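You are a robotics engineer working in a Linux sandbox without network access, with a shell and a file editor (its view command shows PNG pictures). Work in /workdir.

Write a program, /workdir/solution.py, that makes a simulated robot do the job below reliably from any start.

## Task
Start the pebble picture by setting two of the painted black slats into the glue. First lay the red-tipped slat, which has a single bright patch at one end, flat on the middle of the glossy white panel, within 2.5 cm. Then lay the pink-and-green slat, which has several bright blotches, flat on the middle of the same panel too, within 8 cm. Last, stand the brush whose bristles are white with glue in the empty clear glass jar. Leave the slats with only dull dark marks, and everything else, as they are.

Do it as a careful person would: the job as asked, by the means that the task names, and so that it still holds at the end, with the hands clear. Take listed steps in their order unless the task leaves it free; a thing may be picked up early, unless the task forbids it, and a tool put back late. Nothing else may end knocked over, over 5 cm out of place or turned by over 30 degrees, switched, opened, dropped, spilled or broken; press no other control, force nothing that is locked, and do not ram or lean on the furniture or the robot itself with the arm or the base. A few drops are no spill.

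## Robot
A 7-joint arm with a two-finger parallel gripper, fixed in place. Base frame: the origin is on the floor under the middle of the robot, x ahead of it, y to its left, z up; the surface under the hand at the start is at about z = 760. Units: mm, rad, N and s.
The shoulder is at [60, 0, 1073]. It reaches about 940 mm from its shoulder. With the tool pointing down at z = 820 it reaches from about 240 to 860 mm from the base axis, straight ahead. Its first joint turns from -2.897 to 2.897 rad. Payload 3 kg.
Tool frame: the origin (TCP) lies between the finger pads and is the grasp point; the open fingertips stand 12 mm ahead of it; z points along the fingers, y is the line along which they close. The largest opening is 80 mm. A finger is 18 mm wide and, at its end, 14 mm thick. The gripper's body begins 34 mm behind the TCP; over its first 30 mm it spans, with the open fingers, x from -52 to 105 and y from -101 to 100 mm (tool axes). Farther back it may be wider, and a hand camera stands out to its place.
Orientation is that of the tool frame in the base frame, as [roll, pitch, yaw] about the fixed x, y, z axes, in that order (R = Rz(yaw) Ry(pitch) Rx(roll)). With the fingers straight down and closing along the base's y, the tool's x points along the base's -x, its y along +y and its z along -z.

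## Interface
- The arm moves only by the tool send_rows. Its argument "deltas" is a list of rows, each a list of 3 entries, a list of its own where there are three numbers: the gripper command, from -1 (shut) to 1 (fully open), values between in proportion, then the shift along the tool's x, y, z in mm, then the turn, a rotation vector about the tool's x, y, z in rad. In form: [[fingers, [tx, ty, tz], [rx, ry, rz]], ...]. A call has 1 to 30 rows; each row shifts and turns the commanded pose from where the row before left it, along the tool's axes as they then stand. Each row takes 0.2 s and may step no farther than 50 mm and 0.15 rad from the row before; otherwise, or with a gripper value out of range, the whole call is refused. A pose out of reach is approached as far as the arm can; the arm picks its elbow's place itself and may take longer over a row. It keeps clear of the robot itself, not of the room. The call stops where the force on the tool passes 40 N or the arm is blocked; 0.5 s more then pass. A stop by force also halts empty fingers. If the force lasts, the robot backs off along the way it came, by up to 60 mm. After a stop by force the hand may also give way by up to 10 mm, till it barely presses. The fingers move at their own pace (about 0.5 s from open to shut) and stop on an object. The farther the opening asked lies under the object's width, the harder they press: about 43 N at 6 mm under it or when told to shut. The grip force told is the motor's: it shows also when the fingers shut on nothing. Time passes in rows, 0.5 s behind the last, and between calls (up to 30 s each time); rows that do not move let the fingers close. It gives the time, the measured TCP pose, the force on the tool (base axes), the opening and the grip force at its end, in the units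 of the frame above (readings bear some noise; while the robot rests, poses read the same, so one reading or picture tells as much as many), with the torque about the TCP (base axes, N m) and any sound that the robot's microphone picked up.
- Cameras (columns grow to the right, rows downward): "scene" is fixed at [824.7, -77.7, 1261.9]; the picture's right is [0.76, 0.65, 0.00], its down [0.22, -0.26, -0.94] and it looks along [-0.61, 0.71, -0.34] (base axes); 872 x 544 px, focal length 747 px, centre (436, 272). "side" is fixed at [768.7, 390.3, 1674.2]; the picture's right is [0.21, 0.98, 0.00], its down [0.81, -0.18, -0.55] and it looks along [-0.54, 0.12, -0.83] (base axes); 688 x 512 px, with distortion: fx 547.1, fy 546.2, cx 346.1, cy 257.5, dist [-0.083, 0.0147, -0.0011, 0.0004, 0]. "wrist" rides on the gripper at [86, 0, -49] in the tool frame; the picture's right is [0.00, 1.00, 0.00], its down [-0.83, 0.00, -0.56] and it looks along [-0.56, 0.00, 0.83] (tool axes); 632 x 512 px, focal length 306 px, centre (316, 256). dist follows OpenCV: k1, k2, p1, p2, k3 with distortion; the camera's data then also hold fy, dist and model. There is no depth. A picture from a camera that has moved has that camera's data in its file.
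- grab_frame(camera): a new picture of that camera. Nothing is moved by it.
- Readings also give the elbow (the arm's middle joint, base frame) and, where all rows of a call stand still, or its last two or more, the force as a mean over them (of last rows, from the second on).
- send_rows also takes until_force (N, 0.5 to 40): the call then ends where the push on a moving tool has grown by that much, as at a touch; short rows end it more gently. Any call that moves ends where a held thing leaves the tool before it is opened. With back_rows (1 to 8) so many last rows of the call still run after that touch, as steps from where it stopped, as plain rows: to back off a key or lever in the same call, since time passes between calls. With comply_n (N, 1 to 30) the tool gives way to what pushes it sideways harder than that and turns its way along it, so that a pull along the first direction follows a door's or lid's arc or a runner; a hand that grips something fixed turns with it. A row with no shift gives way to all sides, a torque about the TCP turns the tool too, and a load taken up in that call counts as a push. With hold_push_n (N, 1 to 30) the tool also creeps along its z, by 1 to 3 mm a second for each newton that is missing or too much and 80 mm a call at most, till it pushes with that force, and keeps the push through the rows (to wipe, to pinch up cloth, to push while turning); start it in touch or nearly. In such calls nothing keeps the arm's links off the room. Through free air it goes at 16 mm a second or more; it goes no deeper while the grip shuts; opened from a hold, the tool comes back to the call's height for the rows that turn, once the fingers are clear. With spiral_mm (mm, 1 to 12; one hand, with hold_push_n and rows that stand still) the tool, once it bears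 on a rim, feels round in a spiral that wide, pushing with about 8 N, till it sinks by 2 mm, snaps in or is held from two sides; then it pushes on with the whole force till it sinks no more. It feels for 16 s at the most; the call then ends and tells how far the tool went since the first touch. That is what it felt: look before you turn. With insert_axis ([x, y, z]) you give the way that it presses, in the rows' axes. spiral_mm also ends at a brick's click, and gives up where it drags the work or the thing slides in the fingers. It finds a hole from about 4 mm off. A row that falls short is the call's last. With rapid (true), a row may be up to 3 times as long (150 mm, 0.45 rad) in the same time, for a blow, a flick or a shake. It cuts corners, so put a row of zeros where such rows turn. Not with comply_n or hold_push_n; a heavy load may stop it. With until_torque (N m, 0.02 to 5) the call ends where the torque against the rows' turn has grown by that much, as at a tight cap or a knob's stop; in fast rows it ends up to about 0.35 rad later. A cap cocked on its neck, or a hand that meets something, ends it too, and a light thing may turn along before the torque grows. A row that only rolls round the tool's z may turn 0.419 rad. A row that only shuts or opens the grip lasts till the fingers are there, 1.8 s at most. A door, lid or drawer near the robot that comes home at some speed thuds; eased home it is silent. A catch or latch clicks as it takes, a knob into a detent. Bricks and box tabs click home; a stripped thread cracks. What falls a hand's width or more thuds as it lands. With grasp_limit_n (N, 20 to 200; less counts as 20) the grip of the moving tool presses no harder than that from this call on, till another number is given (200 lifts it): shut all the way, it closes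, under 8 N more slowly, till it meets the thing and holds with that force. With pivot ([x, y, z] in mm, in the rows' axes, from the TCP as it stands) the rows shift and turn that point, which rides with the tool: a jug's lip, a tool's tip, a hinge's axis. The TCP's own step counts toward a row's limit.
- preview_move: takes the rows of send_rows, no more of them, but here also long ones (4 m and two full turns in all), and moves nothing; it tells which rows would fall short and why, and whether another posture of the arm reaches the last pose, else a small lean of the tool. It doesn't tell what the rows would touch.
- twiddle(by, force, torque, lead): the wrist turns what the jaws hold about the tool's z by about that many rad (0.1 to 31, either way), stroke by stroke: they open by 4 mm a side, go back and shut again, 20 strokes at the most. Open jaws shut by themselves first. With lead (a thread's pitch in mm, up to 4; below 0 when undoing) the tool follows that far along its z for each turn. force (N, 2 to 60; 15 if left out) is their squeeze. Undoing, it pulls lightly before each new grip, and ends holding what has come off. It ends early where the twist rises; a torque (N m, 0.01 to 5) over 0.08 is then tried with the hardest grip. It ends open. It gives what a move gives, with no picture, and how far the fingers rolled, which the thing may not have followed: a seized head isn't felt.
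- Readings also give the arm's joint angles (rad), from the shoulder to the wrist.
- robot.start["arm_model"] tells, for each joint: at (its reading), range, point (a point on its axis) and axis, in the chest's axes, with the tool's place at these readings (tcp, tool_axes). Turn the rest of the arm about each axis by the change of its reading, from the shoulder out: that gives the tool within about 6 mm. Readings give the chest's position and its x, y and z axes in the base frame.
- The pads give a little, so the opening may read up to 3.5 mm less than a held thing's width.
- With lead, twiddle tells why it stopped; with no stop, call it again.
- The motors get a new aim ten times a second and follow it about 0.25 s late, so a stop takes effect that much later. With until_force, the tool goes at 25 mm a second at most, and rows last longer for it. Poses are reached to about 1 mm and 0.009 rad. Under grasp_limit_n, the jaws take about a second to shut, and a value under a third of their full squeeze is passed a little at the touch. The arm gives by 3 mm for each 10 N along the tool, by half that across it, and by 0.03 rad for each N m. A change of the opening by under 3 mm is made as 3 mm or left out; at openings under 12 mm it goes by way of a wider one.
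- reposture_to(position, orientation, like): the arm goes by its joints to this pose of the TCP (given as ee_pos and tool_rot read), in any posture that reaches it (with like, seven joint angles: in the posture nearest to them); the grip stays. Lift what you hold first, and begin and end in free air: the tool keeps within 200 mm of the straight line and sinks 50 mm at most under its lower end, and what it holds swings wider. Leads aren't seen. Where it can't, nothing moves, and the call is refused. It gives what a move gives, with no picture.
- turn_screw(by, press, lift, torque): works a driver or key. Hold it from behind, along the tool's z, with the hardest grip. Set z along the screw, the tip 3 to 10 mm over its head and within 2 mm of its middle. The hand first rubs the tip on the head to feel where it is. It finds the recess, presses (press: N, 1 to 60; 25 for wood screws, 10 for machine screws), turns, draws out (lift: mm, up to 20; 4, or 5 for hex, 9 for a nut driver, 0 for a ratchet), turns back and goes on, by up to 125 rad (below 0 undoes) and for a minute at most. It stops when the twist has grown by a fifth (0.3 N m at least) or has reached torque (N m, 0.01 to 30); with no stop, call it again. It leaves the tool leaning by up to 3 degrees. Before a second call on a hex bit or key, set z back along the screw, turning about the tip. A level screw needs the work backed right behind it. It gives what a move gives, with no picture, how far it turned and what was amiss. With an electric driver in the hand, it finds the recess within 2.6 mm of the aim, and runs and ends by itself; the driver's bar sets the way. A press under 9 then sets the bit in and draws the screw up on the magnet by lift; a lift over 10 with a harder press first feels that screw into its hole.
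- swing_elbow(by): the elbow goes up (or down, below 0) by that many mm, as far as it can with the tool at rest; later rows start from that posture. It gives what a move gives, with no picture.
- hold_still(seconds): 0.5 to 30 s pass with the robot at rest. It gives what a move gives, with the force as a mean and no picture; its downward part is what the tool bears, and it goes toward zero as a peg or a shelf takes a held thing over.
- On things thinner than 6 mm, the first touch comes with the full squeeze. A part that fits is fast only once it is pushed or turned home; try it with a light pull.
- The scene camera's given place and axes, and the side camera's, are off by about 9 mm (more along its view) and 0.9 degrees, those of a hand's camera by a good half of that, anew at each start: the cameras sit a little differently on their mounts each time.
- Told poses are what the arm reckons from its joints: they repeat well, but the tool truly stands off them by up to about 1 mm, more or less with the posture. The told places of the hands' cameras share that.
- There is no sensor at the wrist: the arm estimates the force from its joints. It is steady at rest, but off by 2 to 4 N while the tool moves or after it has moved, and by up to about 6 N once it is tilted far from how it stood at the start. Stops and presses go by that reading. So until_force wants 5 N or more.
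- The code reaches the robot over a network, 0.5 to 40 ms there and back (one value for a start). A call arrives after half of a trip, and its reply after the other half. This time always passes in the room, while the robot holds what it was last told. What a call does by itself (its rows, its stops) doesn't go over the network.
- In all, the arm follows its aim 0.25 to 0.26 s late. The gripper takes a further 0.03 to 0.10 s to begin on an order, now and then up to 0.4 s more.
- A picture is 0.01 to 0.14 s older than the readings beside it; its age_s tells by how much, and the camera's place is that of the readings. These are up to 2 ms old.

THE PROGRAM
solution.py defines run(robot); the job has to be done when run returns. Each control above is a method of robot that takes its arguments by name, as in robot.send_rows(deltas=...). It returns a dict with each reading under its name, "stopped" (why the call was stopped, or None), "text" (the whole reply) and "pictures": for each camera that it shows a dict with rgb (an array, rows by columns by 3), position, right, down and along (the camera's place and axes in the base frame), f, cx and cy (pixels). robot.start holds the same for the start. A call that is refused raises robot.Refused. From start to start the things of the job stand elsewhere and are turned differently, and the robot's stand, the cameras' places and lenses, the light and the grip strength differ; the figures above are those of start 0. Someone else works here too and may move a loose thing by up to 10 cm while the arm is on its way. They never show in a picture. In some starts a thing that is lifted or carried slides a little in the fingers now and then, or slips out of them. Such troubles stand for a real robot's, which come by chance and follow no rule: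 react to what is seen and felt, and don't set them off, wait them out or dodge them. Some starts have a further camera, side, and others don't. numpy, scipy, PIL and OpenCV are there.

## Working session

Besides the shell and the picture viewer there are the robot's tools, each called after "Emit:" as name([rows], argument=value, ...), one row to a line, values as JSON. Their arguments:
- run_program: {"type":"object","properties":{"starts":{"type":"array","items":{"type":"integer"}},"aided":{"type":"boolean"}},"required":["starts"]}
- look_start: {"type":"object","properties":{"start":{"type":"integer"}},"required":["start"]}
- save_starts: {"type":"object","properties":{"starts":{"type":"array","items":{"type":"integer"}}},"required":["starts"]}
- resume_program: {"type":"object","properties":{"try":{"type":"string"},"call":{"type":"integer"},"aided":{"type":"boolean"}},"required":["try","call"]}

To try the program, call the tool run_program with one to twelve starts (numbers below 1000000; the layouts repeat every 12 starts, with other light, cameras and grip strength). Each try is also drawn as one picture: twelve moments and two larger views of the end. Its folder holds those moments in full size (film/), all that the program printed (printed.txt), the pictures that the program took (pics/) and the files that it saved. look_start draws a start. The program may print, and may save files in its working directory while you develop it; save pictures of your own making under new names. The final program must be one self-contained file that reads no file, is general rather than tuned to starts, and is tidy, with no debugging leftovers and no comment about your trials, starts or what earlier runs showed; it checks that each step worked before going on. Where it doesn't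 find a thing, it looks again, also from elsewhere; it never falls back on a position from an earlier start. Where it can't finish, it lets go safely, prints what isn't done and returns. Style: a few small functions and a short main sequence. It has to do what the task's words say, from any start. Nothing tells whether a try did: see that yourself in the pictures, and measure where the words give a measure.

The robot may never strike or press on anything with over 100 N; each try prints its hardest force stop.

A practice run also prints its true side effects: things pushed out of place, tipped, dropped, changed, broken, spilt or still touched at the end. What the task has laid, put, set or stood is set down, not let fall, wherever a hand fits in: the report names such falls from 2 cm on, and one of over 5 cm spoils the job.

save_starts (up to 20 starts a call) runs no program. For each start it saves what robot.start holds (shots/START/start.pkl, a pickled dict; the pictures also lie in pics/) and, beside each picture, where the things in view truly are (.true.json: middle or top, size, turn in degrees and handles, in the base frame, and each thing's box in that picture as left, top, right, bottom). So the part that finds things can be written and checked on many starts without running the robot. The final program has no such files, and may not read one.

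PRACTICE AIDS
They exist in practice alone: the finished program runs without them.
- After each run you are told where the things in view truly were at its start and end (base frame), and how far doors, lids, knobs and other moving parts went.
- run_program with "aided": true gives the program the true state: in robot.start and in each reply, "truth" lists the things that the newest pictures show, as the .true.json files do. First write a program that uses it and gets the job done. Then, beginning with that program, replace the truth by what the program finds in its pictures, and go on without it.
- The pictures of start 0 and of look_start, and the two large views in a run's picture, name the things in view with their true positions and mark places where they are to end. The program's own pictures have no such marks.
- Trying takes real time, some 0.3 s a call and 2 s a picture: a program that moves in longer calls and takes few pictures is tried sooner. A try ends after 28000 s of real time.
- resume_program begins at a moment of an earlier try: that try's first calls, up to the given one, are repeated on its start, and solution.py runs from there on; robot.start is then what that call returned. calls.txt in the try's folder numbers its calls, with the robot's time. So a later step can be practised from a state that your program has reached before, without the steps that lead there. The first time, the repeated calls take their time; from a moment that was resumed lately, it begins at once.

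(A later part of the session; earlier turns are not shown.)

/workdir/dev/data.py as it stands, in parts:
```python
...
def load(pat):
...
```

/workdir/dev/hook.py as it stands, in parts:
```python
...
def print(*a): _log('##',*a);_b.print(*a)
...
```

```bash
cd /workdir && ls runs | tail -20; ls runs/026_start2004 runs/026_start2003; cat runs/026_start2004/calls.txt | cut -c1-200 | head -150; ls shots | tr '\n' ' '
```

```text
020_start1010
020_start1011
021_start1003
022_start1003
023_start1003
024_start1003
025_start1003
026_start2000
026_start2001
026_start2002
026_start2003
026_start2004
026_start2005
026_start2006
026_start2007
026_start2008
026_start2009
026_start2010
026_start2011
027_start2003
runs/026_start2003:
calls.txt
film
film.png
pics
printed.txt
solution.py

runs/026_start2004:
calls.txt
film
film.png
pics
printed.txt
solution.py
1 2.8 s reposture_to
2 5.2 s reposture_to
3 5.3 s grab_frame
4 9.3 s reposture_to
5 9.4 s grab_frame
6 13.0 s reposture_to
7 13.1 s grab_frame
8 16.2 s reposture_to
9 16.3 s grab_frame
10 19.6 s reposture_to
11 19.6 s grab_frame
12 21.4 s send_rows
13 21.4 s grab_frame
14 25.8 s send_rows
15 26.5 s send_rows
16 29.5 s send_rows
17 30.2 s send_rows
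18 33.6 s send_rows
19 34.5 s send_rows
20 38.0 s send_rows
21 38.7 s send_rows
22 41.1 s send_rows
23 41.8 s send_rows
24 43.1 s send_rows
25 44.5 s send_rows
26 46.0 s send_rows
27 47.5 s send_rows
28 49.4 s reposture_to
29 49.4 s grab_frame
30 51.0 s reposture_to
31 51.1 s grab_frame
32 53.3 s reposture_to
33 53.4 s grab_frame
34 58.3 s reposture_to
35 58.4 s grab_frame
36 59.9 s send_rows
37 59.9 s grab_frame
38 64.3 s send_rows
39 65.1 s send_rows
40 68.1 s send_rows
41 68.9 s send_rows
42 72.2 s send_rows
43 72.9 s send_rows
44 75.2 s send_rows
45 75.9 s send_rows
46 78.3 s send_rows
47 79.0 s send_rows
48 80.3 s send_rows
49 81.8 s send_rows
50 83.3 s send_rows
51 84.8 s send_rows
52 86.5 s reposture_to
53 86.6 s grab_frame
54 89.3 s reposture_to
55 89.3 s grab_frame
56 91.1 s reposture_to
57 91.1 s grab_frame
58 94.2 s reposture_to
59 94.3 s grab_frame
60 98.5 s reposture_to
61 98.5 s grab_frame
62 100.7 s send_rows
63 100.8 s grab_frame
64 105.4 s send_rows
65 108.5 s send_rows
66 109.2 s send_rows
67 112.1 s send_rows
68 113.3 s send_rows
69 114.7 s send_rows
70 116.0 s send_rows
71 117.3 s send_rows
72 118.8 s send_rows
73 121.8 s reposture_to
74 121.9 s grab_frame
75 123.8 s reposture_to
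76 123.8 s grab_frame
77 127.0 s reposture_to
78 127.0 s grab_frame
79 130.9 s reposture_to
80 131.0 s grab_frame
81 132.8 s send_rows
82 132.8 s grab_frame
83 137.6 s send_rows
84 138.3 s send_rows
85 141.3 s send_rows
86 142.0 s send_rows
87 144.9 s send_rows
88 145.9 s send_rows
89 151.8 s send_rows
90 152.5 s send_rows
91 154.9 s send_rows
92 155.6 s send_rows
93 156.9 s send_rows
94 158.3 s send_rows
95 159.6 s send_rows
96 161.1 s send_rows
97 163.8 s reposture_to
98 163.9 s grab_frame
99 170.7 s reposture_to
100 170.8 s grab_frame
101 172.6 s send_rows
102 172.6 s grab_frame
103 177.5 s send_rows
104 178.2 s send_rows
105 179.1 s send_rows
106 181.8 s send_rows
107 182.6 s send_rows
108 185.5 s send_rows
109 186.8 s send_rows
110 187.5 s send_rows
111 189.3 s send_rows
112 189.3 s grab_frame
113 191.8 s send_rows
114 196.2 s send_rows
115 198.4 s send_rows
116 199.7 s send_rows
117 200.6 s send_rows
118 201.6 s send_rows
119 202.9 s send_rows
120 205.8 s reposture_to
121 205.9 s grab_frame
122 208.4 s reposture_to
123 208.4 s grab_frame
124 210.1 s reposture_to
125 210.1 s grab_frame
126 214.8 s reposture_to
127 214.8 s grab_frame
128 216.2 s reposture_to
129 216.2 s grab_frame
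130 217.8 s reposture_to
131 217.9 s grab_frame
132 220.0 s reposture_to
133 220.1 s grab_frame
0 1 10 100 101 102 103 104 105 106 107 108 109 11 110 111 112 113 114 115 116 117 118 12 120 121 122 123 124 125 126 127 13 132 133 134 135 136 137 138 139 14 144 145 146 147 15 16 17 18 19 2 3 4 5 52 6 7 8 9 
```

```bash
cd /workdir; python - <<'E'
import pickle,glob,numpy as np
out=[]
for f in glob.glob('shots/*/start.pkl'):
    s=pickle.load(open(f,'rb'))
    p=s['ee_pos'];out.append((round(float(np.arctan2(p[1],p[0]-60)),2),f.split('/')[1],p,s['joint angles'] if 'joint angles' in s else None,s.get('elbow')))
for o in sorted(out): print(o)
E
```

```text
(-0.49, '117', [445.2, -205.6, 1097.3], [-0.11, -0.38, -0.347, 2.379, -0.141, 1.126, -0.377], [11.9, -22.9, 1394.9])
(-0.24, '106', [387.3, -81.0, 1068.1], [-0.23, -0.67, -0.01, 2.702, -0.007, 1.11, -0.236], [-68.1, 29.1, 1372.2])
(-0.2, '105', [449.1, -77.4, 1157.7], [-0.159, -0.511, -0.031, 2.356, -0.014, 1.299, -0.182], [-21.9, 10.9, 1389.1])
(-0.14, '9', [475.6, -60.5, 1098.2], [-0.117, -0.408, -0.024, 2.424, -0.01, 1.127, -0.136], [10.0, 3.9, 1396.0])
(-0.02, '8', [493.2, -7.0, 1134.9], [-0.019, -0.389, 0.003, 2.313, -0.002, 1.218, -0.019], [16.0, 1.1, 1396.8])
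(0.16, '104', [526.0, 76.6, 1146.5], [0.143, -0.274, 0.019, 2.173, 0.005, 1.241, 0.161], [54.0, 1.0, 1399.9])
(0.35, '137', [442.6, 138.5, 1146.8], [0.333, -0.476, 0.012, 2.354, 0.007, 1.264, 0.342], [-8.1, -22.0, 1392.1])
(0.42, '17', [445.3, 170.0, 1096.5], [0.401, -0.405, 0.014, 2.424, 0.007, 1.122, 0.41], [15.1, -18.0, 1395.9])
(0.43, '121', [484.1, 196.0, 1171.1], [0.408, -0.295, 0.021, 2.131, 0.007, 1.306, 0.428], [47.0, -3.9, 1399.1])
(0.53, '118', [357.0, 175.9, 1098.7], [0.511, -0.663, 0.019, 2.618, 0.014, 1.189, 0.525], [-54.0, -61.8, 1373.0])
(0.6, '139', [453.5, 267.9, 1122.9], [0.567, -0.251, 0.028, 2.211, 0.007, 1.18, 0.592], [60.1, 2.8, 1400.1])
(0.62, '4', [466.1, 289.8, 1110.5], [0.588, -0.175, 0.03, 2.164, 0.005, 1.15, 0.616], [81.1, 17.1, 1398.9])
(0.63, '112', [411.2, 256.7, 1097.3], [0.623, -0.361, 0.009, 2.382, 0.003, 1.121, 0.628], [32.2, -20.1, 1397.8])
(0.65, '132', [461.0, 304.4, 1145.2], [0.642, -0.178, 0.007, 2.079, 0.002, 1.239, 0.648], [80.0, 16.1, 1399.0])
(0.7, '109', [379.5, 268.7, 1093.8], [0.684, -0.415, 0.014, 2.44, 0.005, 1.115, 0.695], [19.1, -32.0, 1395.1])
(0.76, '5', [405.6, 325.5, 1163.2], [0.744, -0.271, 0.012, 2.128, 0.003, 1.285, 0.754], [55.9, -3.1, 1400.2])
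(0.85, '10', [332.1, 312.2, 1127.2], [0.829, -0.447, 0.023, 2.381, 0.01, 1.208, 0.845], [16.9, -45.0, 1393.9])
(0.88, '111', [342.6, 343.8, 1090.6], [0.878, -0.325, 0.005, 2.367, 0.002, 1.098, 0.881], [45.0, -17.0, 1399.0])
(0.88, '144', [371.7, 378.0, 1134.1], [0.866, -0.215, 0.014, 2.145, 0.003, 1.211, 0.88], [67.9, 10.9, 1399.0])
(0.91, '115', [345.6, 367.3, 1077.9], [0.906, -0.25, 0.003, 2.33, 0.002, 1.063, 0.909], [61.1, 1.0, 1399.9])
(0.93, '147', [320.9, 347.0, 1120.1], [0.929, -0.379, -0.003, 2.34, 0.0, 1.18, 0.927], [36.2, -32.0, 1396.9])
(0.93, '19', [327.4, 358.0, 1125.4], [0.913, -0.342, 0.016, 2.293, 0.005, 1.19, 0.925], [41.9, -22.1, 1398.0])
(0.96, '11', [359.9, 428.6, 1082.4], [0.955, -0.08, 0.005, 2.135, 0.002, 1.089, 0.96], [92.9, 47.1, 1394.9])
(0.99, '116', [347.7, 438.8, 1094.6], [0.988, -0.086, 0.002, 2.108, 0.0, 1.119, 0.991], [90.0, 46.0, 1394.8])
(1.01, '13', [299.2, 381.9, 1121.1], [1.094, -0.33, -0.075, 2.292, -0.026, 1.178, 1.033], [54.1, -25.0, 1399.0])
(1.07, '134', [284.9, 409.8, 1141.7], [1.054, -0.284, 0.012, 2.196, 0.003, 1.23, 1.065], [54.1, -8.1, 1399.0])
(1.1, '126', [291.9, 458.3, 1159.1], [1.087, -0.15, 0.014, 2.014, 0.003, 1.278, 1.1], [74.7, 31.1, 1397.9])
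(1.21, '138', [220.6, 428.9, 1090.8], [1.204, -0.284, 0.007, 2.328, 0.002, 1.098, 1.21], [56.0, -7.9, 1399.1])
(1.28, '107', [201.0, 465.8, 1154.7], [1.267, -0.23, 0.01, 2.11, 0.002, 1.264, 1.276], [62.0, 8.1, 1399.1])
(1.31, '146', [168.0, 406.6, 1174.5], [1.267, -0.44, 0.037, 2.255, 0.016, 1.326, 1.297], [38.9, -56.2, 1394.0])
(1.31, '6', [152.6, 340.7, 1105.1], [1.286, -0.642, 0.017, 2.587, 0.009, 1.194, 1.299], [24.0, -118.0, 1375.9])
(1.36, '120', [148.9, 408.7, 1117.2], [1.339, -0.428, 0.016, 2.391, 0.007, 1.178, 1.351], [45.9, -53.9, 1395.0])
(1.37, '122', [167.9, 517.3, 1108.0], [1.361, -0.084, 0.003, 2.07, 0.0, 1.155, 1.365], [70.9, 54.8, 1394.8])
(1.37, '127', [131.7, 354.8, 1104.2], [1.349, -0.607, 0.021, 2.566, 0.01, 1.185, 1.36], [33.9, -110.0, 1380.0])
(1.38, '103', [140.8, 421.9, 1067.8], [1.356, -0.351, 0.024, 2.452, 0.01, 1.042, 1.374], [50.8, -30.0, 1398.0])
(1.39, '114', [153.6, 499.0, 1149.3], [1.375, -0.166, 0.009, 2.056, 0.002, 1.251, 1.384], [65.0, 29.1, 1398.1])
(1.43, '110', [131.1, 487.5, 1156.5], [1.316, -0.215, 0.101, 2.087, 0.023, 1.269, 1.407], [54.9, 15.0, 1399.0])
(1.43, '15', [126.3, 469.6, 1082.5], [1.33, -0.229, 0.096, 2.293, 0.024, 1.075, 1.41], [54.0, 10.0, 1398.9])
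(1.47, '101', [99.1, 377.7, 1138.3], [1.311, -0.569, 0.131, 2.445, 0.073, 1.264, 1.4], [23.9, -95.0, 1383.1])
(1.5, '100', [86.8, 367.2, 1102.6], [1.3, -0.595, 0.175, 2.552, 0.105, 1.18, 1.403], [17.0, -102.0, 1379.9])
(1.55, '14', [68.3, 385.1, 1101.2], [1.232, -0.548, 0.283, 2.51, 0.159, 1.168, 1.412], [5.9, -84.0, 1384.0])
(1.58, '123', [56.4, 419.7, 1112.6], [1.117, -0.463, 0.41, 2.393, 0.194, 1.183, 1.414], [-1.9, -50.9, 1389.9])
(1.59, '2', [50.7, 456.3, 1146.3], [1.054, -0.367, 0.473, 2.217, 0.173, 1.257, 1.447], [5.0, -19.9, 1393.8])
(1.62, '145', [38.2, 474.0, 1071.3], [1.035, -0.255, 0.552, 2.309, 0.154, 1.056, 1.497], [17.0, 12.0, 1396.9])
(1.65, '108', [26.6, 406.3, 1119.3], [1.117, -0.524, 0.466, 2.409, 0.241, 1.218, 1.443], [-15.1, -68.2, 1384.0])
(1.68, '12', [5.7, 504.3, 1127.2], [0.572, -0.314, 1.005, 2.096, 0.281, 1.232, 1.459], [-25.1, 28.1, 1386.8])
(1.69, '0', [-3.2, 520.3, 1072.4], [0.372, -0.244, 1.257, 2.142, 0.262, 1.091, 1.496], [-17.0, 53.9, 1385.9])
(1.76, '7', [-13.2, 384.2, 1130.2], [1.141, -0.611, 0.518, 2.424, 0.304, 1.278, 1.491], [-28.0, -95.0, 1373.0])
(1.78, '1', [-19.7, 373.5, 1157.7], [1.189, -0.642, 0.473, 2.384, 0.284, 1.353, 1.515], [-24.1, -107.1, 1369.9])
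(1.87, '18', [-85.3, 477.1, 1156.3], [1.033, -0.274, 0.752, 2.063, 0.195, 1.288, 1.712], [-2.8, 5.1, 1394.0])
(1.89, '16', [-84.2, 442.6, 1159.5], [1.351, -0.339, 0.471, 2.162, 0.157, 1.288, 1.754], [15.9, -27.0, 1395.2])
(1.9, '102', [-75.6, 398.7, 1091.0], [1.491, -0.431, 0.374, 2.433, 0.169, 1.121, 1.758], [24.9, -59.8, 1391.9])
(1.93, '113', [-111.4, 451.7, 1117.8], [1.41, -0.258, 0.483, 2.199, 0.129, 1.175, 1.829], [21.0, -4.0, 1396.9])
(1.93, '125', [-117.1, 471.2, 1113.3], [1.129, -0.227, 0.749, 2.142, 0.168, 1.171, 1.801], [3.9, 13.1, 1394.0])
(1.96, '3', [-104.5, 400.0, 1072.7], [1.761, -0.353, 0.187, 2.435, 0.075, 1.056, 1.901], [50.9, -36.1, 1397.8])
(2.05, '124', [-187.4, 473.4, 1093.5], [1.454, -0.068, 0.586, 2.077, 0.042, 1.121, 2.021], [19.9, 51.9, 1393.1])
(2.05, '133', [-126.1, 354.9, 1176.3], [0.981, -0.798, 0.785, 2.267, 0.532, 1.51, 1.555], [-92.1, -121.2, 1336.0])
(2.05, '136', [-175.0, 452.2, 1082.0], [1.977, -0.12, 0.072, 2.18, 0.01, 1.082, 2.042], [37.0, 38.2, 1397.0])
(2.06, '135', [-185.6, 462.5, 1086.7], [1.972, -0.084, 0.086, 2.126, 0.009, 1.098, 2.053], [32.0, 48.2, 1395.0])
(2.14, '52', [-163.4, 348.7, 1136.8], [1.143, -0.698, 0.806, 2.332, 0.492, 1.363, 1.707], [-60.0, -120.0, 1351.9])
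```

Emit:
save_starts(starts=[2003,2004])

```text
shots/2003: start.pkl, pics/000_scene.true.json, pics/000_wrist.true.json, pics/000_side.true.json
shots/2004: start.pkl, pics/000_scene.true.json, pics/000_wrist.true.json, pics/000_side.true.json
```

View /workdir/runs/026_start2003/film.png

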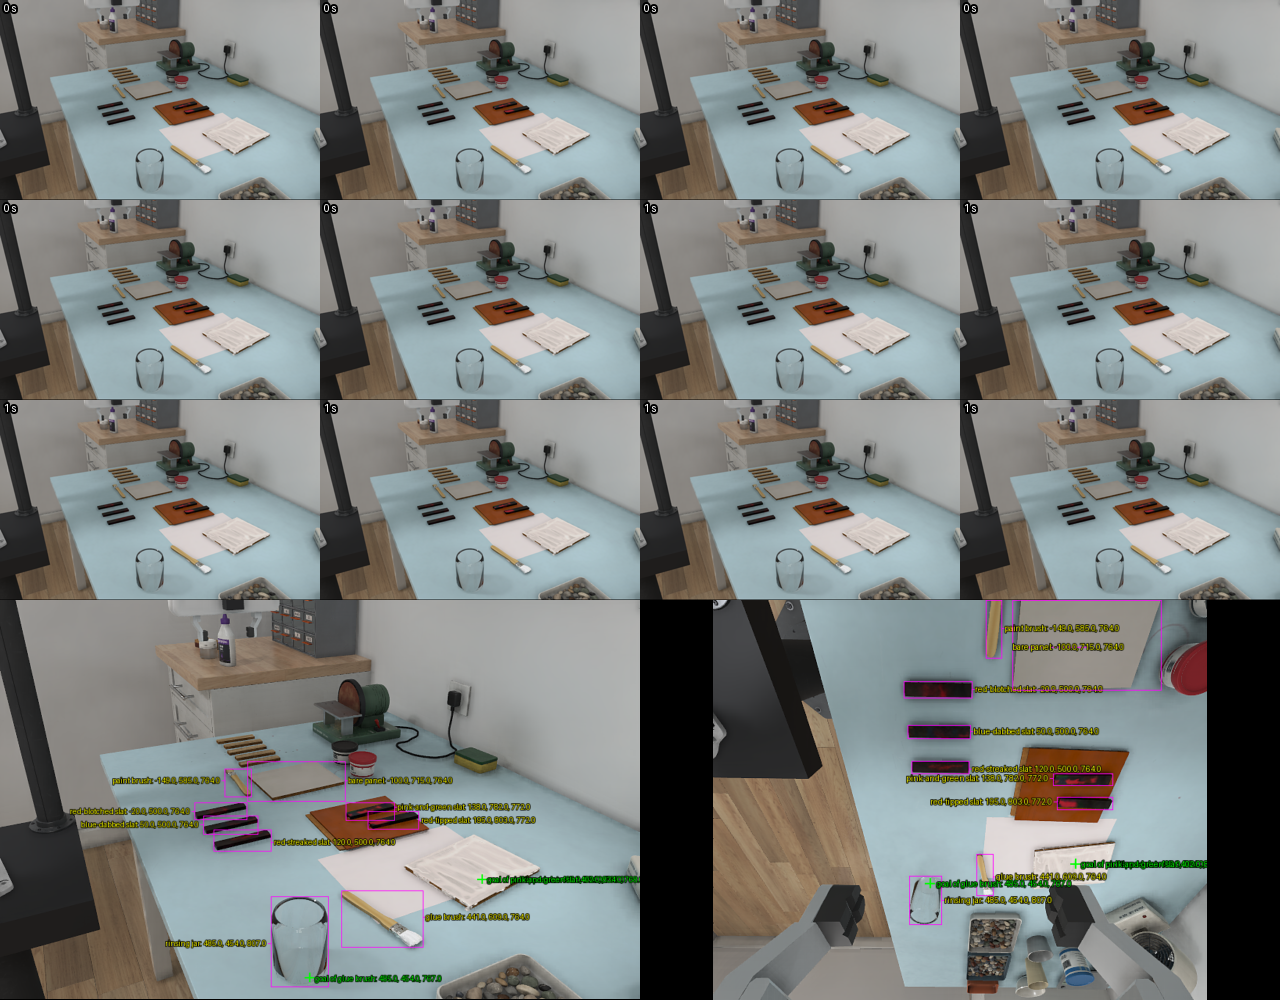

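```bash
cd /workdir && python - <<'E'
import pickle,glob,numpy as np
for n in (2003,0,12):
    s=pickle.load(open(f'shots/{n}/start.pkl','rb'))
    print(n,{k:v for k,v in s.items() if k not in('pictures','text','arm_model')})
print(s['arm_model'])
print(s['text'][:1500])
E
cat runs/027_start2003/printed.txt; ls runs/027_start2003
```

```text
2003 {'stopped': None, 'clock': 0.0, 'ee_pos': [6.6, 535.0, 1138.9], 'tool_rot': [-3.141, 0.0, 3.138], 'force': [0.0, 0.0, 0.0], 'ft_torque': [0.0, 0.0, 0.0], 'gripper_width': 80.2, 'gripper_force': 0.0, 'joint angles': [0.222, -0.353, 1.302, 1.963, 0.353, 1.292, 1.41], 'elbow': [-44.1, 58.0, 1377.0], 'chest position': [-0.1, 0.0, 1073.0], 'chest axes': [[1.0, 0.0, 0.0], [0.0, 1.0, 0.0], [0.0, 0.0, 1.0]]}
0 {'stopped': None, 'clock': 0.0, 'ee_pos': [-3.2, 520.3, 1072.4], 'tool_rot': [-3.141, 0.0, 3.141], 'force': [0.0, 0.0, 0.0], 'ft_torque': [0.0, 0.0, 0.0], 'gripper_width': 80.0, 'gripper_force': 0.0, 'joint angles': [0.372, -0.244, 1.257, 2.142, 0.262, 1.091, 1.496], 'elbow': [-17.0, 53.9, 1385.9], 'chest position': [0.1, 0.1, 1073.1], 'chest axes': [[1.0, 0.0, 0.0], [0.0, 1.0, 0.0], [0.0, 0.0, 1.0]]}
12 {'stopped': None, 'clock': 0.0, 'ee_pos': [5.7, 504.3, 1127.2], 'tool_rot': [-3.141, 0.0, -3.142], 'force': [0.0, 0.0, 0.0], 'ft_torque': [0.0, 0.0, 0.0], 'gripper_width': 80.1, 'gripper_force': 0.0, 'joint angles': [0.572, -0.314, 1.005, 2.096, 0.281, 1.232, 1.459], 'elbow': [-25.1, 28.1, 1386.8], 'chest position': [-0.1, -0.1, 1072.9], 'chest axes': [[1.0, 0.0, 0.0], [0.0, 1.0, 0.0], [0.0, 0.0, 1.0]]}
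{'at': [0.57177, -0.31503, 1.00566, 2.09527, 0.2817, 1.23238, 1.45875], 'range': [[-2.86234, 2.86234], [-1.72788, 1.72788], [-2.86234, 2.86234], [0.10472, 3.03687], [-2.86234, 2.86234], [-0.57596, 3.12414], [-3.64774, 2.07694]], 'point': [[60.0, 0.0, 0.0], [60.0, 0.0, 0.0], [-22.3, -53.0, 300.4], [-24.7, 28.3, 314.1], [-4.0, 417.0, 261.2], [-4.0, 417.0, 261.2], [5.8, 504.4, 154.2]], 'axis': [[0.0, 0.0, 1.0], [-0.5411, 0.8409, 0.0], [-0.2606, -0.1677, 0.9508], [-0.965, 0.0158, -0.2617], [0.1055, 0.9372, -0.3325], [-0.9937, 0.1121, 0.0006], [-0.0006, -0.0004, -1.0]], 'slides': [False, False, False, False, False, False, False], 'tcp': [5.8, 504.3, 54.2], 'tool_axes': [[-1.0, 0.0003, 0.0006], [0.0003, 1.0, -0.0004], [-0.0006, -0.0004, -1.0]]}
clock: 0.0
ee_pos: [5.7, 504.3, 1127.2]
tool_rot: [-3.141, 0.0, -3.142]
force: [0.0, 0.0, 0.0]
ft_torque: [0.0, 0.0, 0.0]
gripper_width: 80.1
gripper_force: 0.0
joint angles: [0.572, -0.314, 1.005, 2.096, 0.281, 1.232, 1.459]
elbow: [-25.1, 28.1, 1386.8]
chest position: [-0.1, -0.1, 1072.9]
chest axes: [[1.0, 0.0, 0.0], [0.0, 1.0, 0.0], [0.0, 0.0, 1.0]]
clock: 1.0
ee_pos: [6.5, 534.7, 1139.4]
tool_rot: [-3.14, -0.002, -3.136]
force: [-0.5, -0.2, -0.7]
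ft_torque: [-0.15, -0.11, 0.13]
gripper_width: 80.2
gripper_force: 0.1
joint angles: [0.225, -0.349, 1.3, 1.963, 0.351, 1.295, 1.401]
elbow: [-43.0, 58.0, 1377.0]
the forearm leant on something, up to 29 N
chest position: [-0.1, 0.1, 1073.0]
chest axes: [[1.0, 0.0, 0.0], [0.0, 1.0, -0.0001], [0.0, 0.0001, 1.0]]
stops so far: 1
stopped: the arm was blocked (forearm on the robot's body); the commanded pose is now the measured one
[6.5, 534.7, 1139.4] [-3.14, -0.002, -3.136] [0.225, -0.349, 1.3, 1.963, 0.351, 1.295, 1.401] [-43.0, 58.0, 1377.0]
calls.txt
film
film.png
printed.txt
solution.py
```

```bash
cd /workdir && ls shots/2003/pics runs/026_start2003/film; python - <<'E'
from PIL import Image
import glob
fs=['shots/2003/pics/000_scene.png','shots/2003/pics/000_side.png','shots/0/pics/000_scene.png','shots/0/pics/000_side.png']
ims=[Image.open(f).convert('RGB') for f in fs]
W=Image.new('RGB',(872+688,544*2))
for i,im in enumerate(ims): W.paste(im,((i%2)*872,(i//2)*544))
W.save('/tmp/a.png')
E
```

```text
runs/026_start2003/film:
00_0s.png
01_0s.png
02_0s.png
03_0s.png
04_0s.png
05_0s.png
06_1s.png
07_1s.png
08_1s.png
09_1s.png
10_1s.png
11_1s.png

shots/2003/pics:
000_scene.json
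000_scene.png
000_scene.true.json
000_side.json
000_side.png
000_side.true.json
000_wrist.json
000_wrist.png
000_wrist.true.json
```

View /tmp/a.png

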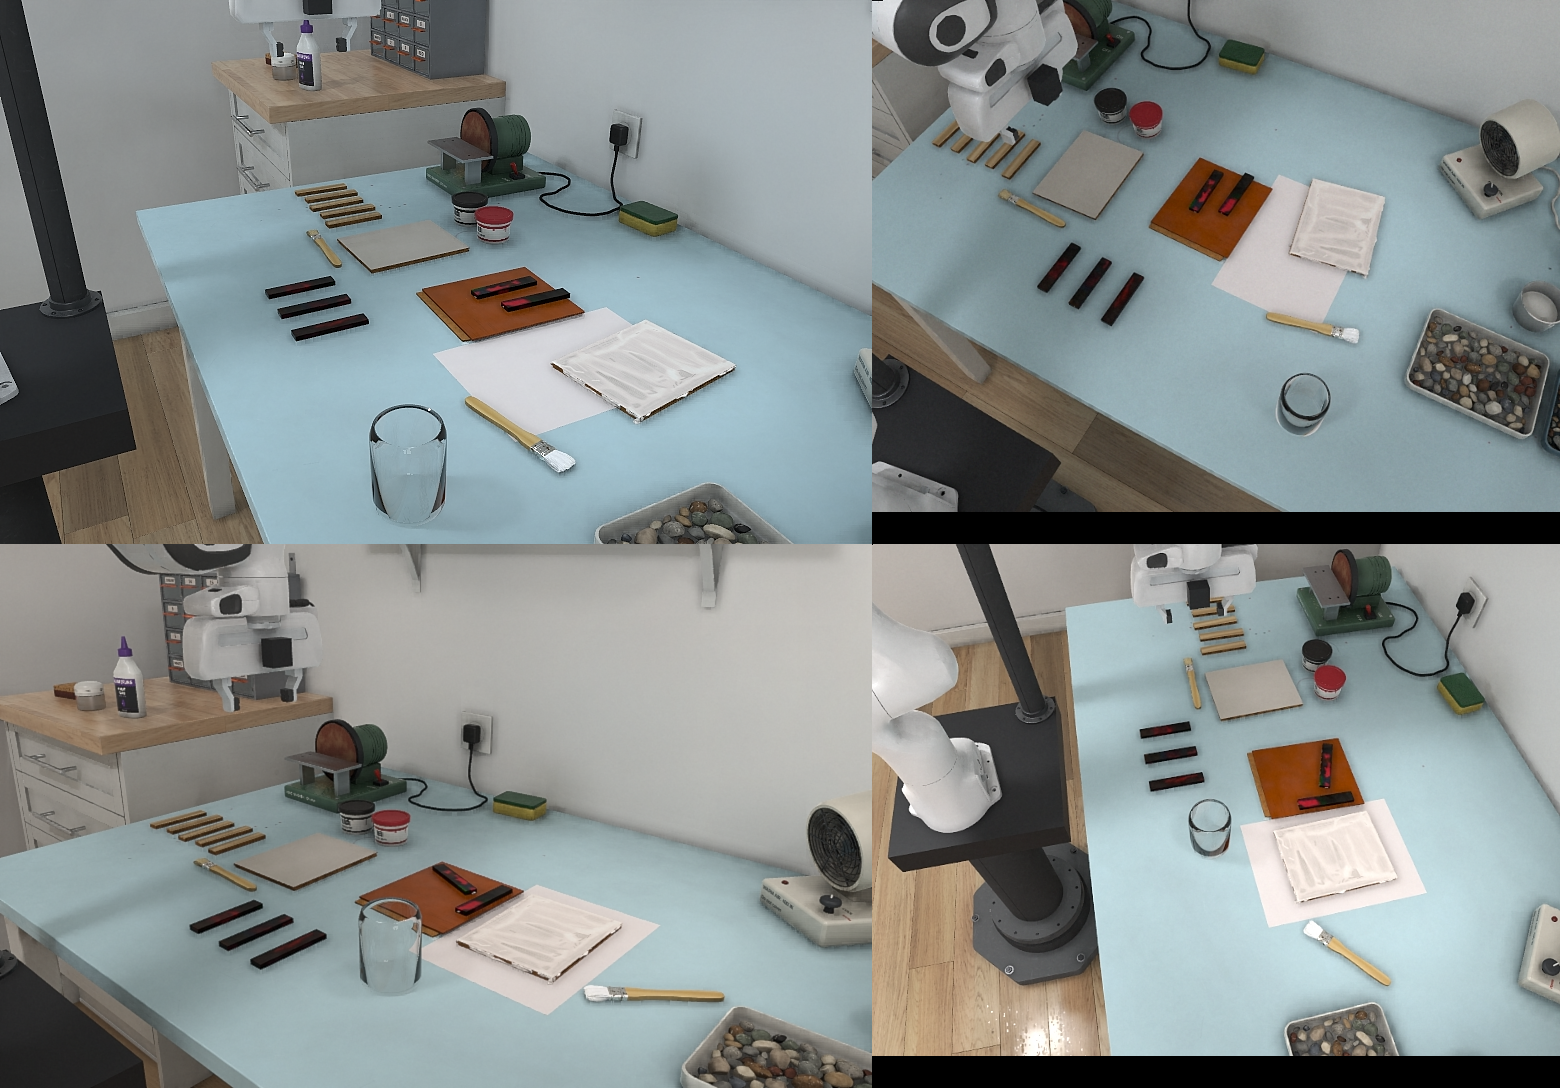

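```bash
cd /workdir && grep -l -i "blocked\|leant" runs/*/trace.txt | head -20; grep -h -i "blocked\|leant" runs/01[6-9]*/trace.txt | head; grep -c REFUSED runs/01[6-9]*/trace.txt | grep -v ":0"; grep -h REFUSED runs/01[6-9]*/trace.txt | sort | uniq -c | head; python - <<'E'
import pickle,glob,json,numpy as np
N={'red-tipped slat','pink-and-green slat','glued panel','glue brush','rinsing jar'}
rows=[]
for d in glob.glob('shots/*'):
    s=pickle.load(open(d+'/start.pkl','rb'));p=s['ee_pos'];b0=np.arctan2(p[1],p[0]-60)
    T={}
    for f in glob.glob(d+'/pics/*.true.json'):
        j=json.load(open(f))
        for t in (j if isinstance(j,list) else j.get('things',[])):
            if t['name'] in N: T[t['name']]=t.get('centre',t.get('top'))
    b=[np.arctan2(c[1],c[0]-60) for c in T.values()]
    rows.append((round(b0,2),d[6:],round(min(b),2),round(max(b),2),len(T)))
rows.sort()
for r in rows[-32:]: print(r)
print(max(r[3] for r in rows),min(r[2] for r in rows), np.percentile([r[0]-r[3] for r in rows],[0,10,50,90,100]), np.percentile([r[0]-r[2] for r in rows],[0,10,50,90,100]))
E
python - <<'E'
import re,glob
mx=[]
for f in glob.glob('/workdir/runs/01[6-9]*/trace.txt'):
    for l in open(f):
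        m=re.search(r"q \[([-\d., ]+)\]",l)
        if m:
            q=[float(x) for x in m.group(1).split(',')]
            mx.append((q[0]+q[2]*0.9,f[14:30],l[:150]))
mx.sort()
for m in mx[-12:]: print(m)
E
```

```text
runs/016_start133/trace.txt:1
runs/016_start52/trace.txt:1
runs/019_start315/trace.txt:2
      4 REFUSED reposture_to it found no way there; nothing moved
(np.float64(1.31), '6', np.float64(0.71), np.float64(1.61), 5)
(np.float64(1.36), '120', np.float64(0.96), np.float64(1.45), 5)
(np.float64(1.37), '122', np.float64(0.97), np.float64(1.49), 5)
(np.float64(1.37), '127', np.float64(0.81), np.float64(1.53), 5)
(np.float64(1.38), '103', np.float64(0.81), np.float64(1.53), 5)
(np.float64(1.39), '114', np.float64(0.71), np.float64(1.61), 5)
(np.float64(1.43), '110', np.float64(0.97), np.float64(1.49), 5)
(np.float64(1.43), '15', np.float64(0.82), np.float64(1.57), 5)
(np.float64(1.47), '101', np.float64(0.73), np.float64(1.46), 5)
(np.float64(1.5), '100', np.float64(1.07), np.float64(1.62), 5)
(np.float64(1.55), '14', np.float64(0.97), np.float64(1.49), 5)
(np.float64(1.58), '123', np.float64(0.82), np.float64(1.57), 5)
(np.float64(1.59), '2', np.float64(0.97), np.float64(1.49), 5)
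(np.float64(1.62), '145', np.float64(0.54), np.float64(1.53), 5)
(np.float64(1.65), '108', np.float64(0.96), np.float64(1.45), 5)
(np.float64(1.67), '2003', np.float64(0.82), np.float64(1.47), 5)
(np.float64(1.68), '12', np.float64(0.96), np.float64(1.45), 5)
(np.float64(1.69), '0', np.float64(0.96), np.float64(1.45), 5)
(np.float64(1.76), '2004', np.float64(0.96), np.float64(1.45), 5)
(np.float64(1.76), '7', np.float64(0.81), np.float64(1.53), 5)
(np.float64(1.78), '1', np.float64(0.54), np.float64(1.53), 5)
(np.float64(1.87), '18', np.float64(0.71), np.float64(1.61), 5)
(np.float64(1.89), '16', np.float64(1.07), np.float64(1.62), 5)
(np.float64(1.9), '102', np.float64(0.71), np.float64(1.61), 5)
(np.float64(1.93), '113', np.float64(0.73), np.float64(1.46), 5)
(np.float64(1.93), '125', np.float64(0.73), np.float64(1.46), 5)
(np.float64(1.96), '3', np.float64(0.82), np.float64(1.57), 5)
(np.float64(2.05), '124', np.float64(1.07), np.float64(1.62), 5)
(np.float64(2.05), '133', np.float64(0.54), np.float64(1.53), 5)
(np.float64(2.05), '136', np.float64(1.07), np.float64(1.62), 5)
(np.float64(2.06), '135', np.float64(0.82), np.float64(1.57), 5)
(np.float64(2.14), '52', np.float64(1.07), np.float64(1.62), 5)
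1.62 -0.55 [-1.11  -0.92  -0.13   0.426  0.52 ] [-0.45  -0.209  0.5    1.158  1.51 ]
(1.9, '019_start318/tra', '2 repo 0 5.5 [-76.0, 608.0, 1118.6] w 80.0 F [1, 0, -1] q [1.9, 0.3, 0.0, 1.6, -0.4, 1.4, -1.2]   \n')
(1.9700000000000002, '019_start315/tra', '1 send 30 7.5 [-441.5, 249.5, 1129.7] w 80.1 F [1, 0, 0] q [0.8, -1.1, 1.3, 1.8, 1.0, 1.7, -0.7]   \n')
(1.98, '019_start315/tra', '2 send 2 8.4 [-468.1, 188.3, 1130.1] w 80.1 F [1, 0, 2] q [0.9, -1.1, 1.2, 1.8, 1.1, 1.8, -0.7]   \n')
(2.0700000000000003, '016_start133/tra', '1 send 30 7.4 [-454.7, 219.5, 1130.4] w 79.9 F [1, 0, -1] q [0.9, -1.1, 1.3, 1.8, 1.0, 1.7, -0.7]   \n')
(2.0700000000000003, '016_start133/tra', '2 send 1 8.2 [-467.5, 188.0, 1130.5] w 79.9 F [1, 0, 0] q [0.9, -1.1, 1.3, 1.8, 1.0, 1.7, -0.7]   \n')
(2.0700000000000003, '016_start52/trac', '1 send 30 7.3 [-456.2, 218.1, 1130.6] w 80.0 F [2, 1, -1] q [0.9, -1.0, 1.3, 1.8, 0.9, 1.6, -0.6]   \n')
(2.17, '016_start52/trac', '2 send 1 8.1 [-468.4, 187.7, 1130.6] w 80.0 F [2, 1, 0] q [1.0, -1.0, 1.3, 1.8, 0.9, 1.6, -0.6]   \n')
(2.59, '016_start133/tra', '4 repo 0 14.3 [-270.8, 117.7, 1749.5] w 79.9 F [-1, 0, -3] q [2.5, -0.5, 0.1, 1.3, 0.2, 1.1, -0.1]   \n')
(2.59, '016_start52/trac', '4 repo 0 13.5 [-269.2, 116.8, 1750.9] w 80.0 F [-1, 1, -2] q [2.5, -0.5, 0.1, 1.3, 0.2, 1.1, -0.1]   \n')
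(2.59, '019_start315/tra', '3 repo 0 11.7 [-269.6, 117.3, 1749.8] w 80.1 F [2, 1, -1] q [2.5, -0.5, 0.1, 1.3, 0.2, 1.1, -0.1]   \n')
(2.7800000000000002, '016_start133/tra', '3 repo 0 11.8 [-467.8, 187.6, 1130.1] w 79.9 F [2, 1, 0] q [2.6, 0.0, 0.2, 1.9, 0.0, 1.2, -0.0]   \n')
(2.7800000000000002, '016_start52/trac', '3 repo 0 11.6 [-467.9, 188.0, 1129.5] w 80.0 F [0, 1, 0] q [2.6, 0.0, 0.2, 1.9, 0.0, 1.2, -0.0]   \n')
```

Emit:
save_starts(starts=[5000,5001,5002,5003,5004,5005,5006,5007,5008,5009,5010,5011,5012,5013,5014,5015,5016,5017,5018,5019])

```text
shots/5000: start.pkl, pics/000_scene.true.json, pics/000_wrist.true.json, pics/000_side.true.json
shots/5001: start.pkl, pics/000_scene.true.json, pics/000_wrist.true.json, pics/000_side.true.json
shots/5002: start.pkl, pics/000_scene.true.json, pics/000_wrist.true.json, pics/000_side.true.json
shots/5003: start.pkl, pics/000_scene.true.json, pics/000_wrist.true.json, pics/000_side.true.json
shots/5004: start.pkl, pics/000_scene.true.json, pics/000_wrist.true.json, pics/000_side.true.json
shots/5005: start.pkl, pics/000_scene.true.json, pics/000_wrist.true.json, pics/000_side.true.json
shots/5006: start.pkl, pics/000_scene.true.json, pics/000_wrist.true.json, pics/000_side.true.json
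shots/5007: start.pkl, pics/000_scene.true.json, pics/000_wrist.true.json, pics/000_side.true.json
shots/5008: start.pkl, pics/000_scene.true.json, pics/000_wrist.true.json, pics/000_side.true.json
shots/5009: start.pkl, pics/000_scene.true.json, pics/000_wrist.true.json, pics/000_side.true.json
shots/5010: start.pkl, pics/000_scene.true.json, pics/000_wrist.true.json, pics/000_side.true.json
shots/5011: start.pkl, pics/000_scene.true.json, pics/000_wrist.true.json, pics/000_side.true.json
shots/5012: start.pkl, pics/000_scene.true.json, pics/000_wrist.true.json, pics/000_side.true.json
shots/5013: start.pkl, pics/000_scene.true.json, pics/000_wrist.true.json, pics/000_side.true.json
shots/5014: start.pkl, pics/000_scene.true.json, pics/000_wrist.true.json, pics/000_side.true.json
shots/5015: start.pkl, pics/000_scene.true.json, pics/000_wrist.true.json, pics/000_side.true.json
shots/5016: start.pkl, pics/000_scene.true.json, pics/000_wrist.true.json, pics/000_side.true.json
shots/5017: start.pkl, pics/000_scene.true.json, pics/000_wrist.true.json, pics/000_side.true.json
shots/5018: start.pkl, pics/000_scene.true.json, pics/000_wrist.true.json, pics/000_side.true.json
shots/5019: start.pkl, pics/000_scene.true.json, pics/000_wrist.true.json, pics/000_side.true.json
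```

Emit:
save_starts(starts=[5020,5021,5022,5023,5024,5025,5026,5027,5028,5029,5030,5031,5032,5033,5034,5035,5036,5037,5038,5039])

```text
shots/5020: start.pkl, pics/000_scene.true.json, pics/000_wrist.true.json, pics/000_side.true.json
shots/5021: start.pkl, pics/000_scene.true.json, pics/000_wrist.true.json, pics/000_side.true.json
shots/5022: start.pkl, pics/000_scene.true.json, pics/000_wrist.true.json, pics/000_side.true.json
shots/5023: start.pkl, pics/000_scene.true.json, pics/000_wrist.true.json, pics/000_side.true.json
shots/5024: start.pkl, pics/000_scene.true.json, pics/000_wrist.true.json, pics/000_side.true.json
shots/5025: start.pkl, pics/000_scene.true.json, pics/000_wrist.true.json, pics/000_side.true.json
shots/5026: start.pkl, pics/000_scene.true.json, pics/000_wrist.true.json, pics/000_side.true.json
shots/5027: start.pkl, pics/000_scene.true.json, pics/000_wrist.true.json, pics/000_side.true.json
shots/5028: start.pkl, pics/000_scene.true.json, pics/000_wrist.true.json, pics/000_side.true.json
shots/5029: start.pkl, pics/000_scene.true.json, pics/000_wrist.true.json, pics/000_side.true.json
shots/5030: start.pkl, pics/000_scene.true.json, pics/000_wrist.true.json, pics/000_side.true.json
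shots/5031: start.pkl, pics/000_scene.true.json, pics/000_wrist.true.json, pics/000_side.true.json
shots/5032: start.pkl, pics/000_scene.true.json, pics/000_wrist.true.json, pics/000_side.true.json
shots/5033: start.pkl, pics/000_scene.true.json, pics/000_wrist.true.json, pics/000_side.true.json
shots/5034: start.pkl, pics/000_scene.true.json, pics/000_wrist.true.json, pics/000_side.true.json
shots/5035: start.pkl, pics/000_scene.true.json, pics/000_wrist.true.json, pics/000_side.true.json
shots/5036: start.pkl, pics/000_scene.true.json, pics/000_wrist.true.json, pics/000_side.true.json
shots/5037: start.pkl, pics/000_scene.true.json, pics/000_wrist.true.json, pics/000_side.true.json
shots/5038: start.pkl, pics/000_scene.true.json, pics/000_wrist.true.json, pics/000_side.true.json
shots/5039: start.pkl, pics/000_scene.true.json, pics/000_wrist.true.json, pics/000_side.true.json
```

Emit:
save_starts(starts=[5040,5041,5042,5043,5044,5045,5046,5047,5048,5049,5050,5051,5052,5053,5054,5055,5056,5057,5058,5059])

```text
shots/5040: start.pkl, pics/000_scene.true.json, pics/000_wrist.true.json, pics/000_side.true.json
shots/5041: start.pkl, pics/000_scene.true.json, pics/000_wrist.true.json, pics/000_side.true.json
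shots/5042: start.pkl, pics/000_scene.true.json, pics/000_wrist.true.json, pics/000_side.true.json
shots/5043: start.pkl, pics/000_scene.true.json, pics/000_wrist.true.json, pics/000_side.true.json
shots/5044: start.pkl, pics/000_scene.true.json, pics/000_wrist.true.json, pics/000_side.true.json
shots/5045: start.pkl, pics/000_scene.true.json, pics/000_wrist.true.json, pics/000_side.true.json
shots/5046: start.pkl, pics/000_scene.true.json, pics/000_wrist.true.json, pics/000_side.true.json
shots/5047: start.pkl, pics/000_scene.true.json, pics/000_wrist.true.json, pics/000_side.true.json
shots/5048: start.pkl, pics/000_scene.true.json, pics/000_wrist.true.json, pics/000_side.true.json
shots/5049: start.pkl, pics/000_scene.true.json, pics/000_wrist.true.json, pics/000_side.true.json
shots/5050: start.pkl, pics/000_scene.true.json, pics/000_wrist.true.json, pics/000_side.true.json
shots/5051: start.pkl, pics/000_scene.true.json, pics/000_wrist.true.json, pics/000_side.true.json
shots/5052: start.pkl, pics/000_scene.true.json, pics/000_wrist.true.json, pics/000_side.true.json
shots/5053: start.pkl, pics/000_scene.true.json, pics/000_wrist.true.json, pics/000_side.true.json
shots/5054: start.pkl, pics/000_scene.true.json, pics/000_wrist.true.json, pics/000_side.true.json
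shots/5055: start.pkl, pics/000_scene.true.json, pics/000_wrist.true.json, pics/000_side.true.json
shots/5056: start.pkl, pics/000_scene.true.json, pics/000_wrist.true.json, pics/000_side.true.json
shots/5057: start.pkl, pics/000_scene.true.json, pics/000_wrist.true.json, pics/000_side.true.json
shots/5058: start.pkl, pics/000_scene.true.json, pics/000_wrist.true.json, pics/000_side.true.json
shots/5059: start.pkl, pics/000_scene.true.json, pics/000_wrist.true.json, pics/000_side.true.json
```

Emit:
save_starts(starts=[5060,5061,5062,5063,5064,5065,5066,5067,5068,5069,5070,5071,5072,5073,5074,5075,5076,5077,5078,5079])

```text
shots/5060: start.pkl, pics/000_scene.true.json, pics/000_wrist.true.json, pics/000_side.true.json
shots/5061: start.pkl, pics/000_scene.true.json, pics/000_wrist.true.json, pics/000_side.true.json
shots/5062: start.pkl, pics/000_scene.true.json, pics/000_wrist.true.json, pics/000_side.true.json
shots/5063: start.pkl, pics/000_scene.true.json, pics/000_wrist.true.json, pics/000_side.true.json
shots/5064: start.pkl, pics/000_scene.true.json, pics/000_wrist.true.json, pics/000_side.true.json
shots/5065: start.pkl, pics/000_scene.true.json, pics/000_wrist.true.json, pics/000_side.true.json
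shots/5066: start.pkl, pics/000_scene.true.json, pics/000_wrist.true.json, pics/000_side.true.json
shots/5067: start.pkl, pics/000_scene.true.json, pics/000_wrist.true.json, pics/000_side.true.json
shots/5068: start.pkl, pics/000_scene.true.json, pics/000_wrist.true.json, pics/000_side.true.json
shots/5069: start.pkl, pics/000_scene.true.json, pics/000_wrist.true.json, pics/000_side.true.json
shots/5070: start.pkl, pics/000_scene.true.json, pics/000_wrist.true.json, pics/000_side.true.json
shots/5071: start.pkl, pics/000_scene.true.json, pics/000_wrist.true.json, pics/000_side.true.json
shots/5072: start.pkl, pics/000_scene.true.json, pics/000_wrist.true.json, pics/000_side.true.json
shots/5073: start.pkl, pics/000_scene.true.json, pics/000_wrist.true.json, pics/000_side.true.json
shots/5074: start.pkl, pics/000_scene.true.json, pics/000_wrist.true.json, pics/000_side.true.json
shots/5075: start.pkl, pics/000_scene.true.json, pics/000_wrist.true.json, pics/000_side.true.json
shots/5076: start.pkl, pics/000_scene.true.json, pics/000_wrist.true.json, pics/000_side.true.json
shots/5077: start.pkl, pics/000_scene.true.json, pics/000_wrist.true.json, pics/000_side.true.json
shots/5078: start.pkl, pics/000_scene.true.json, pics/000_wrist.true.json, pics/000_side.true.json
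shots/5079: start.pkl, pics/000_scene.true.json, pics/000_wrist.true.json, pics/000_side.true.json
```

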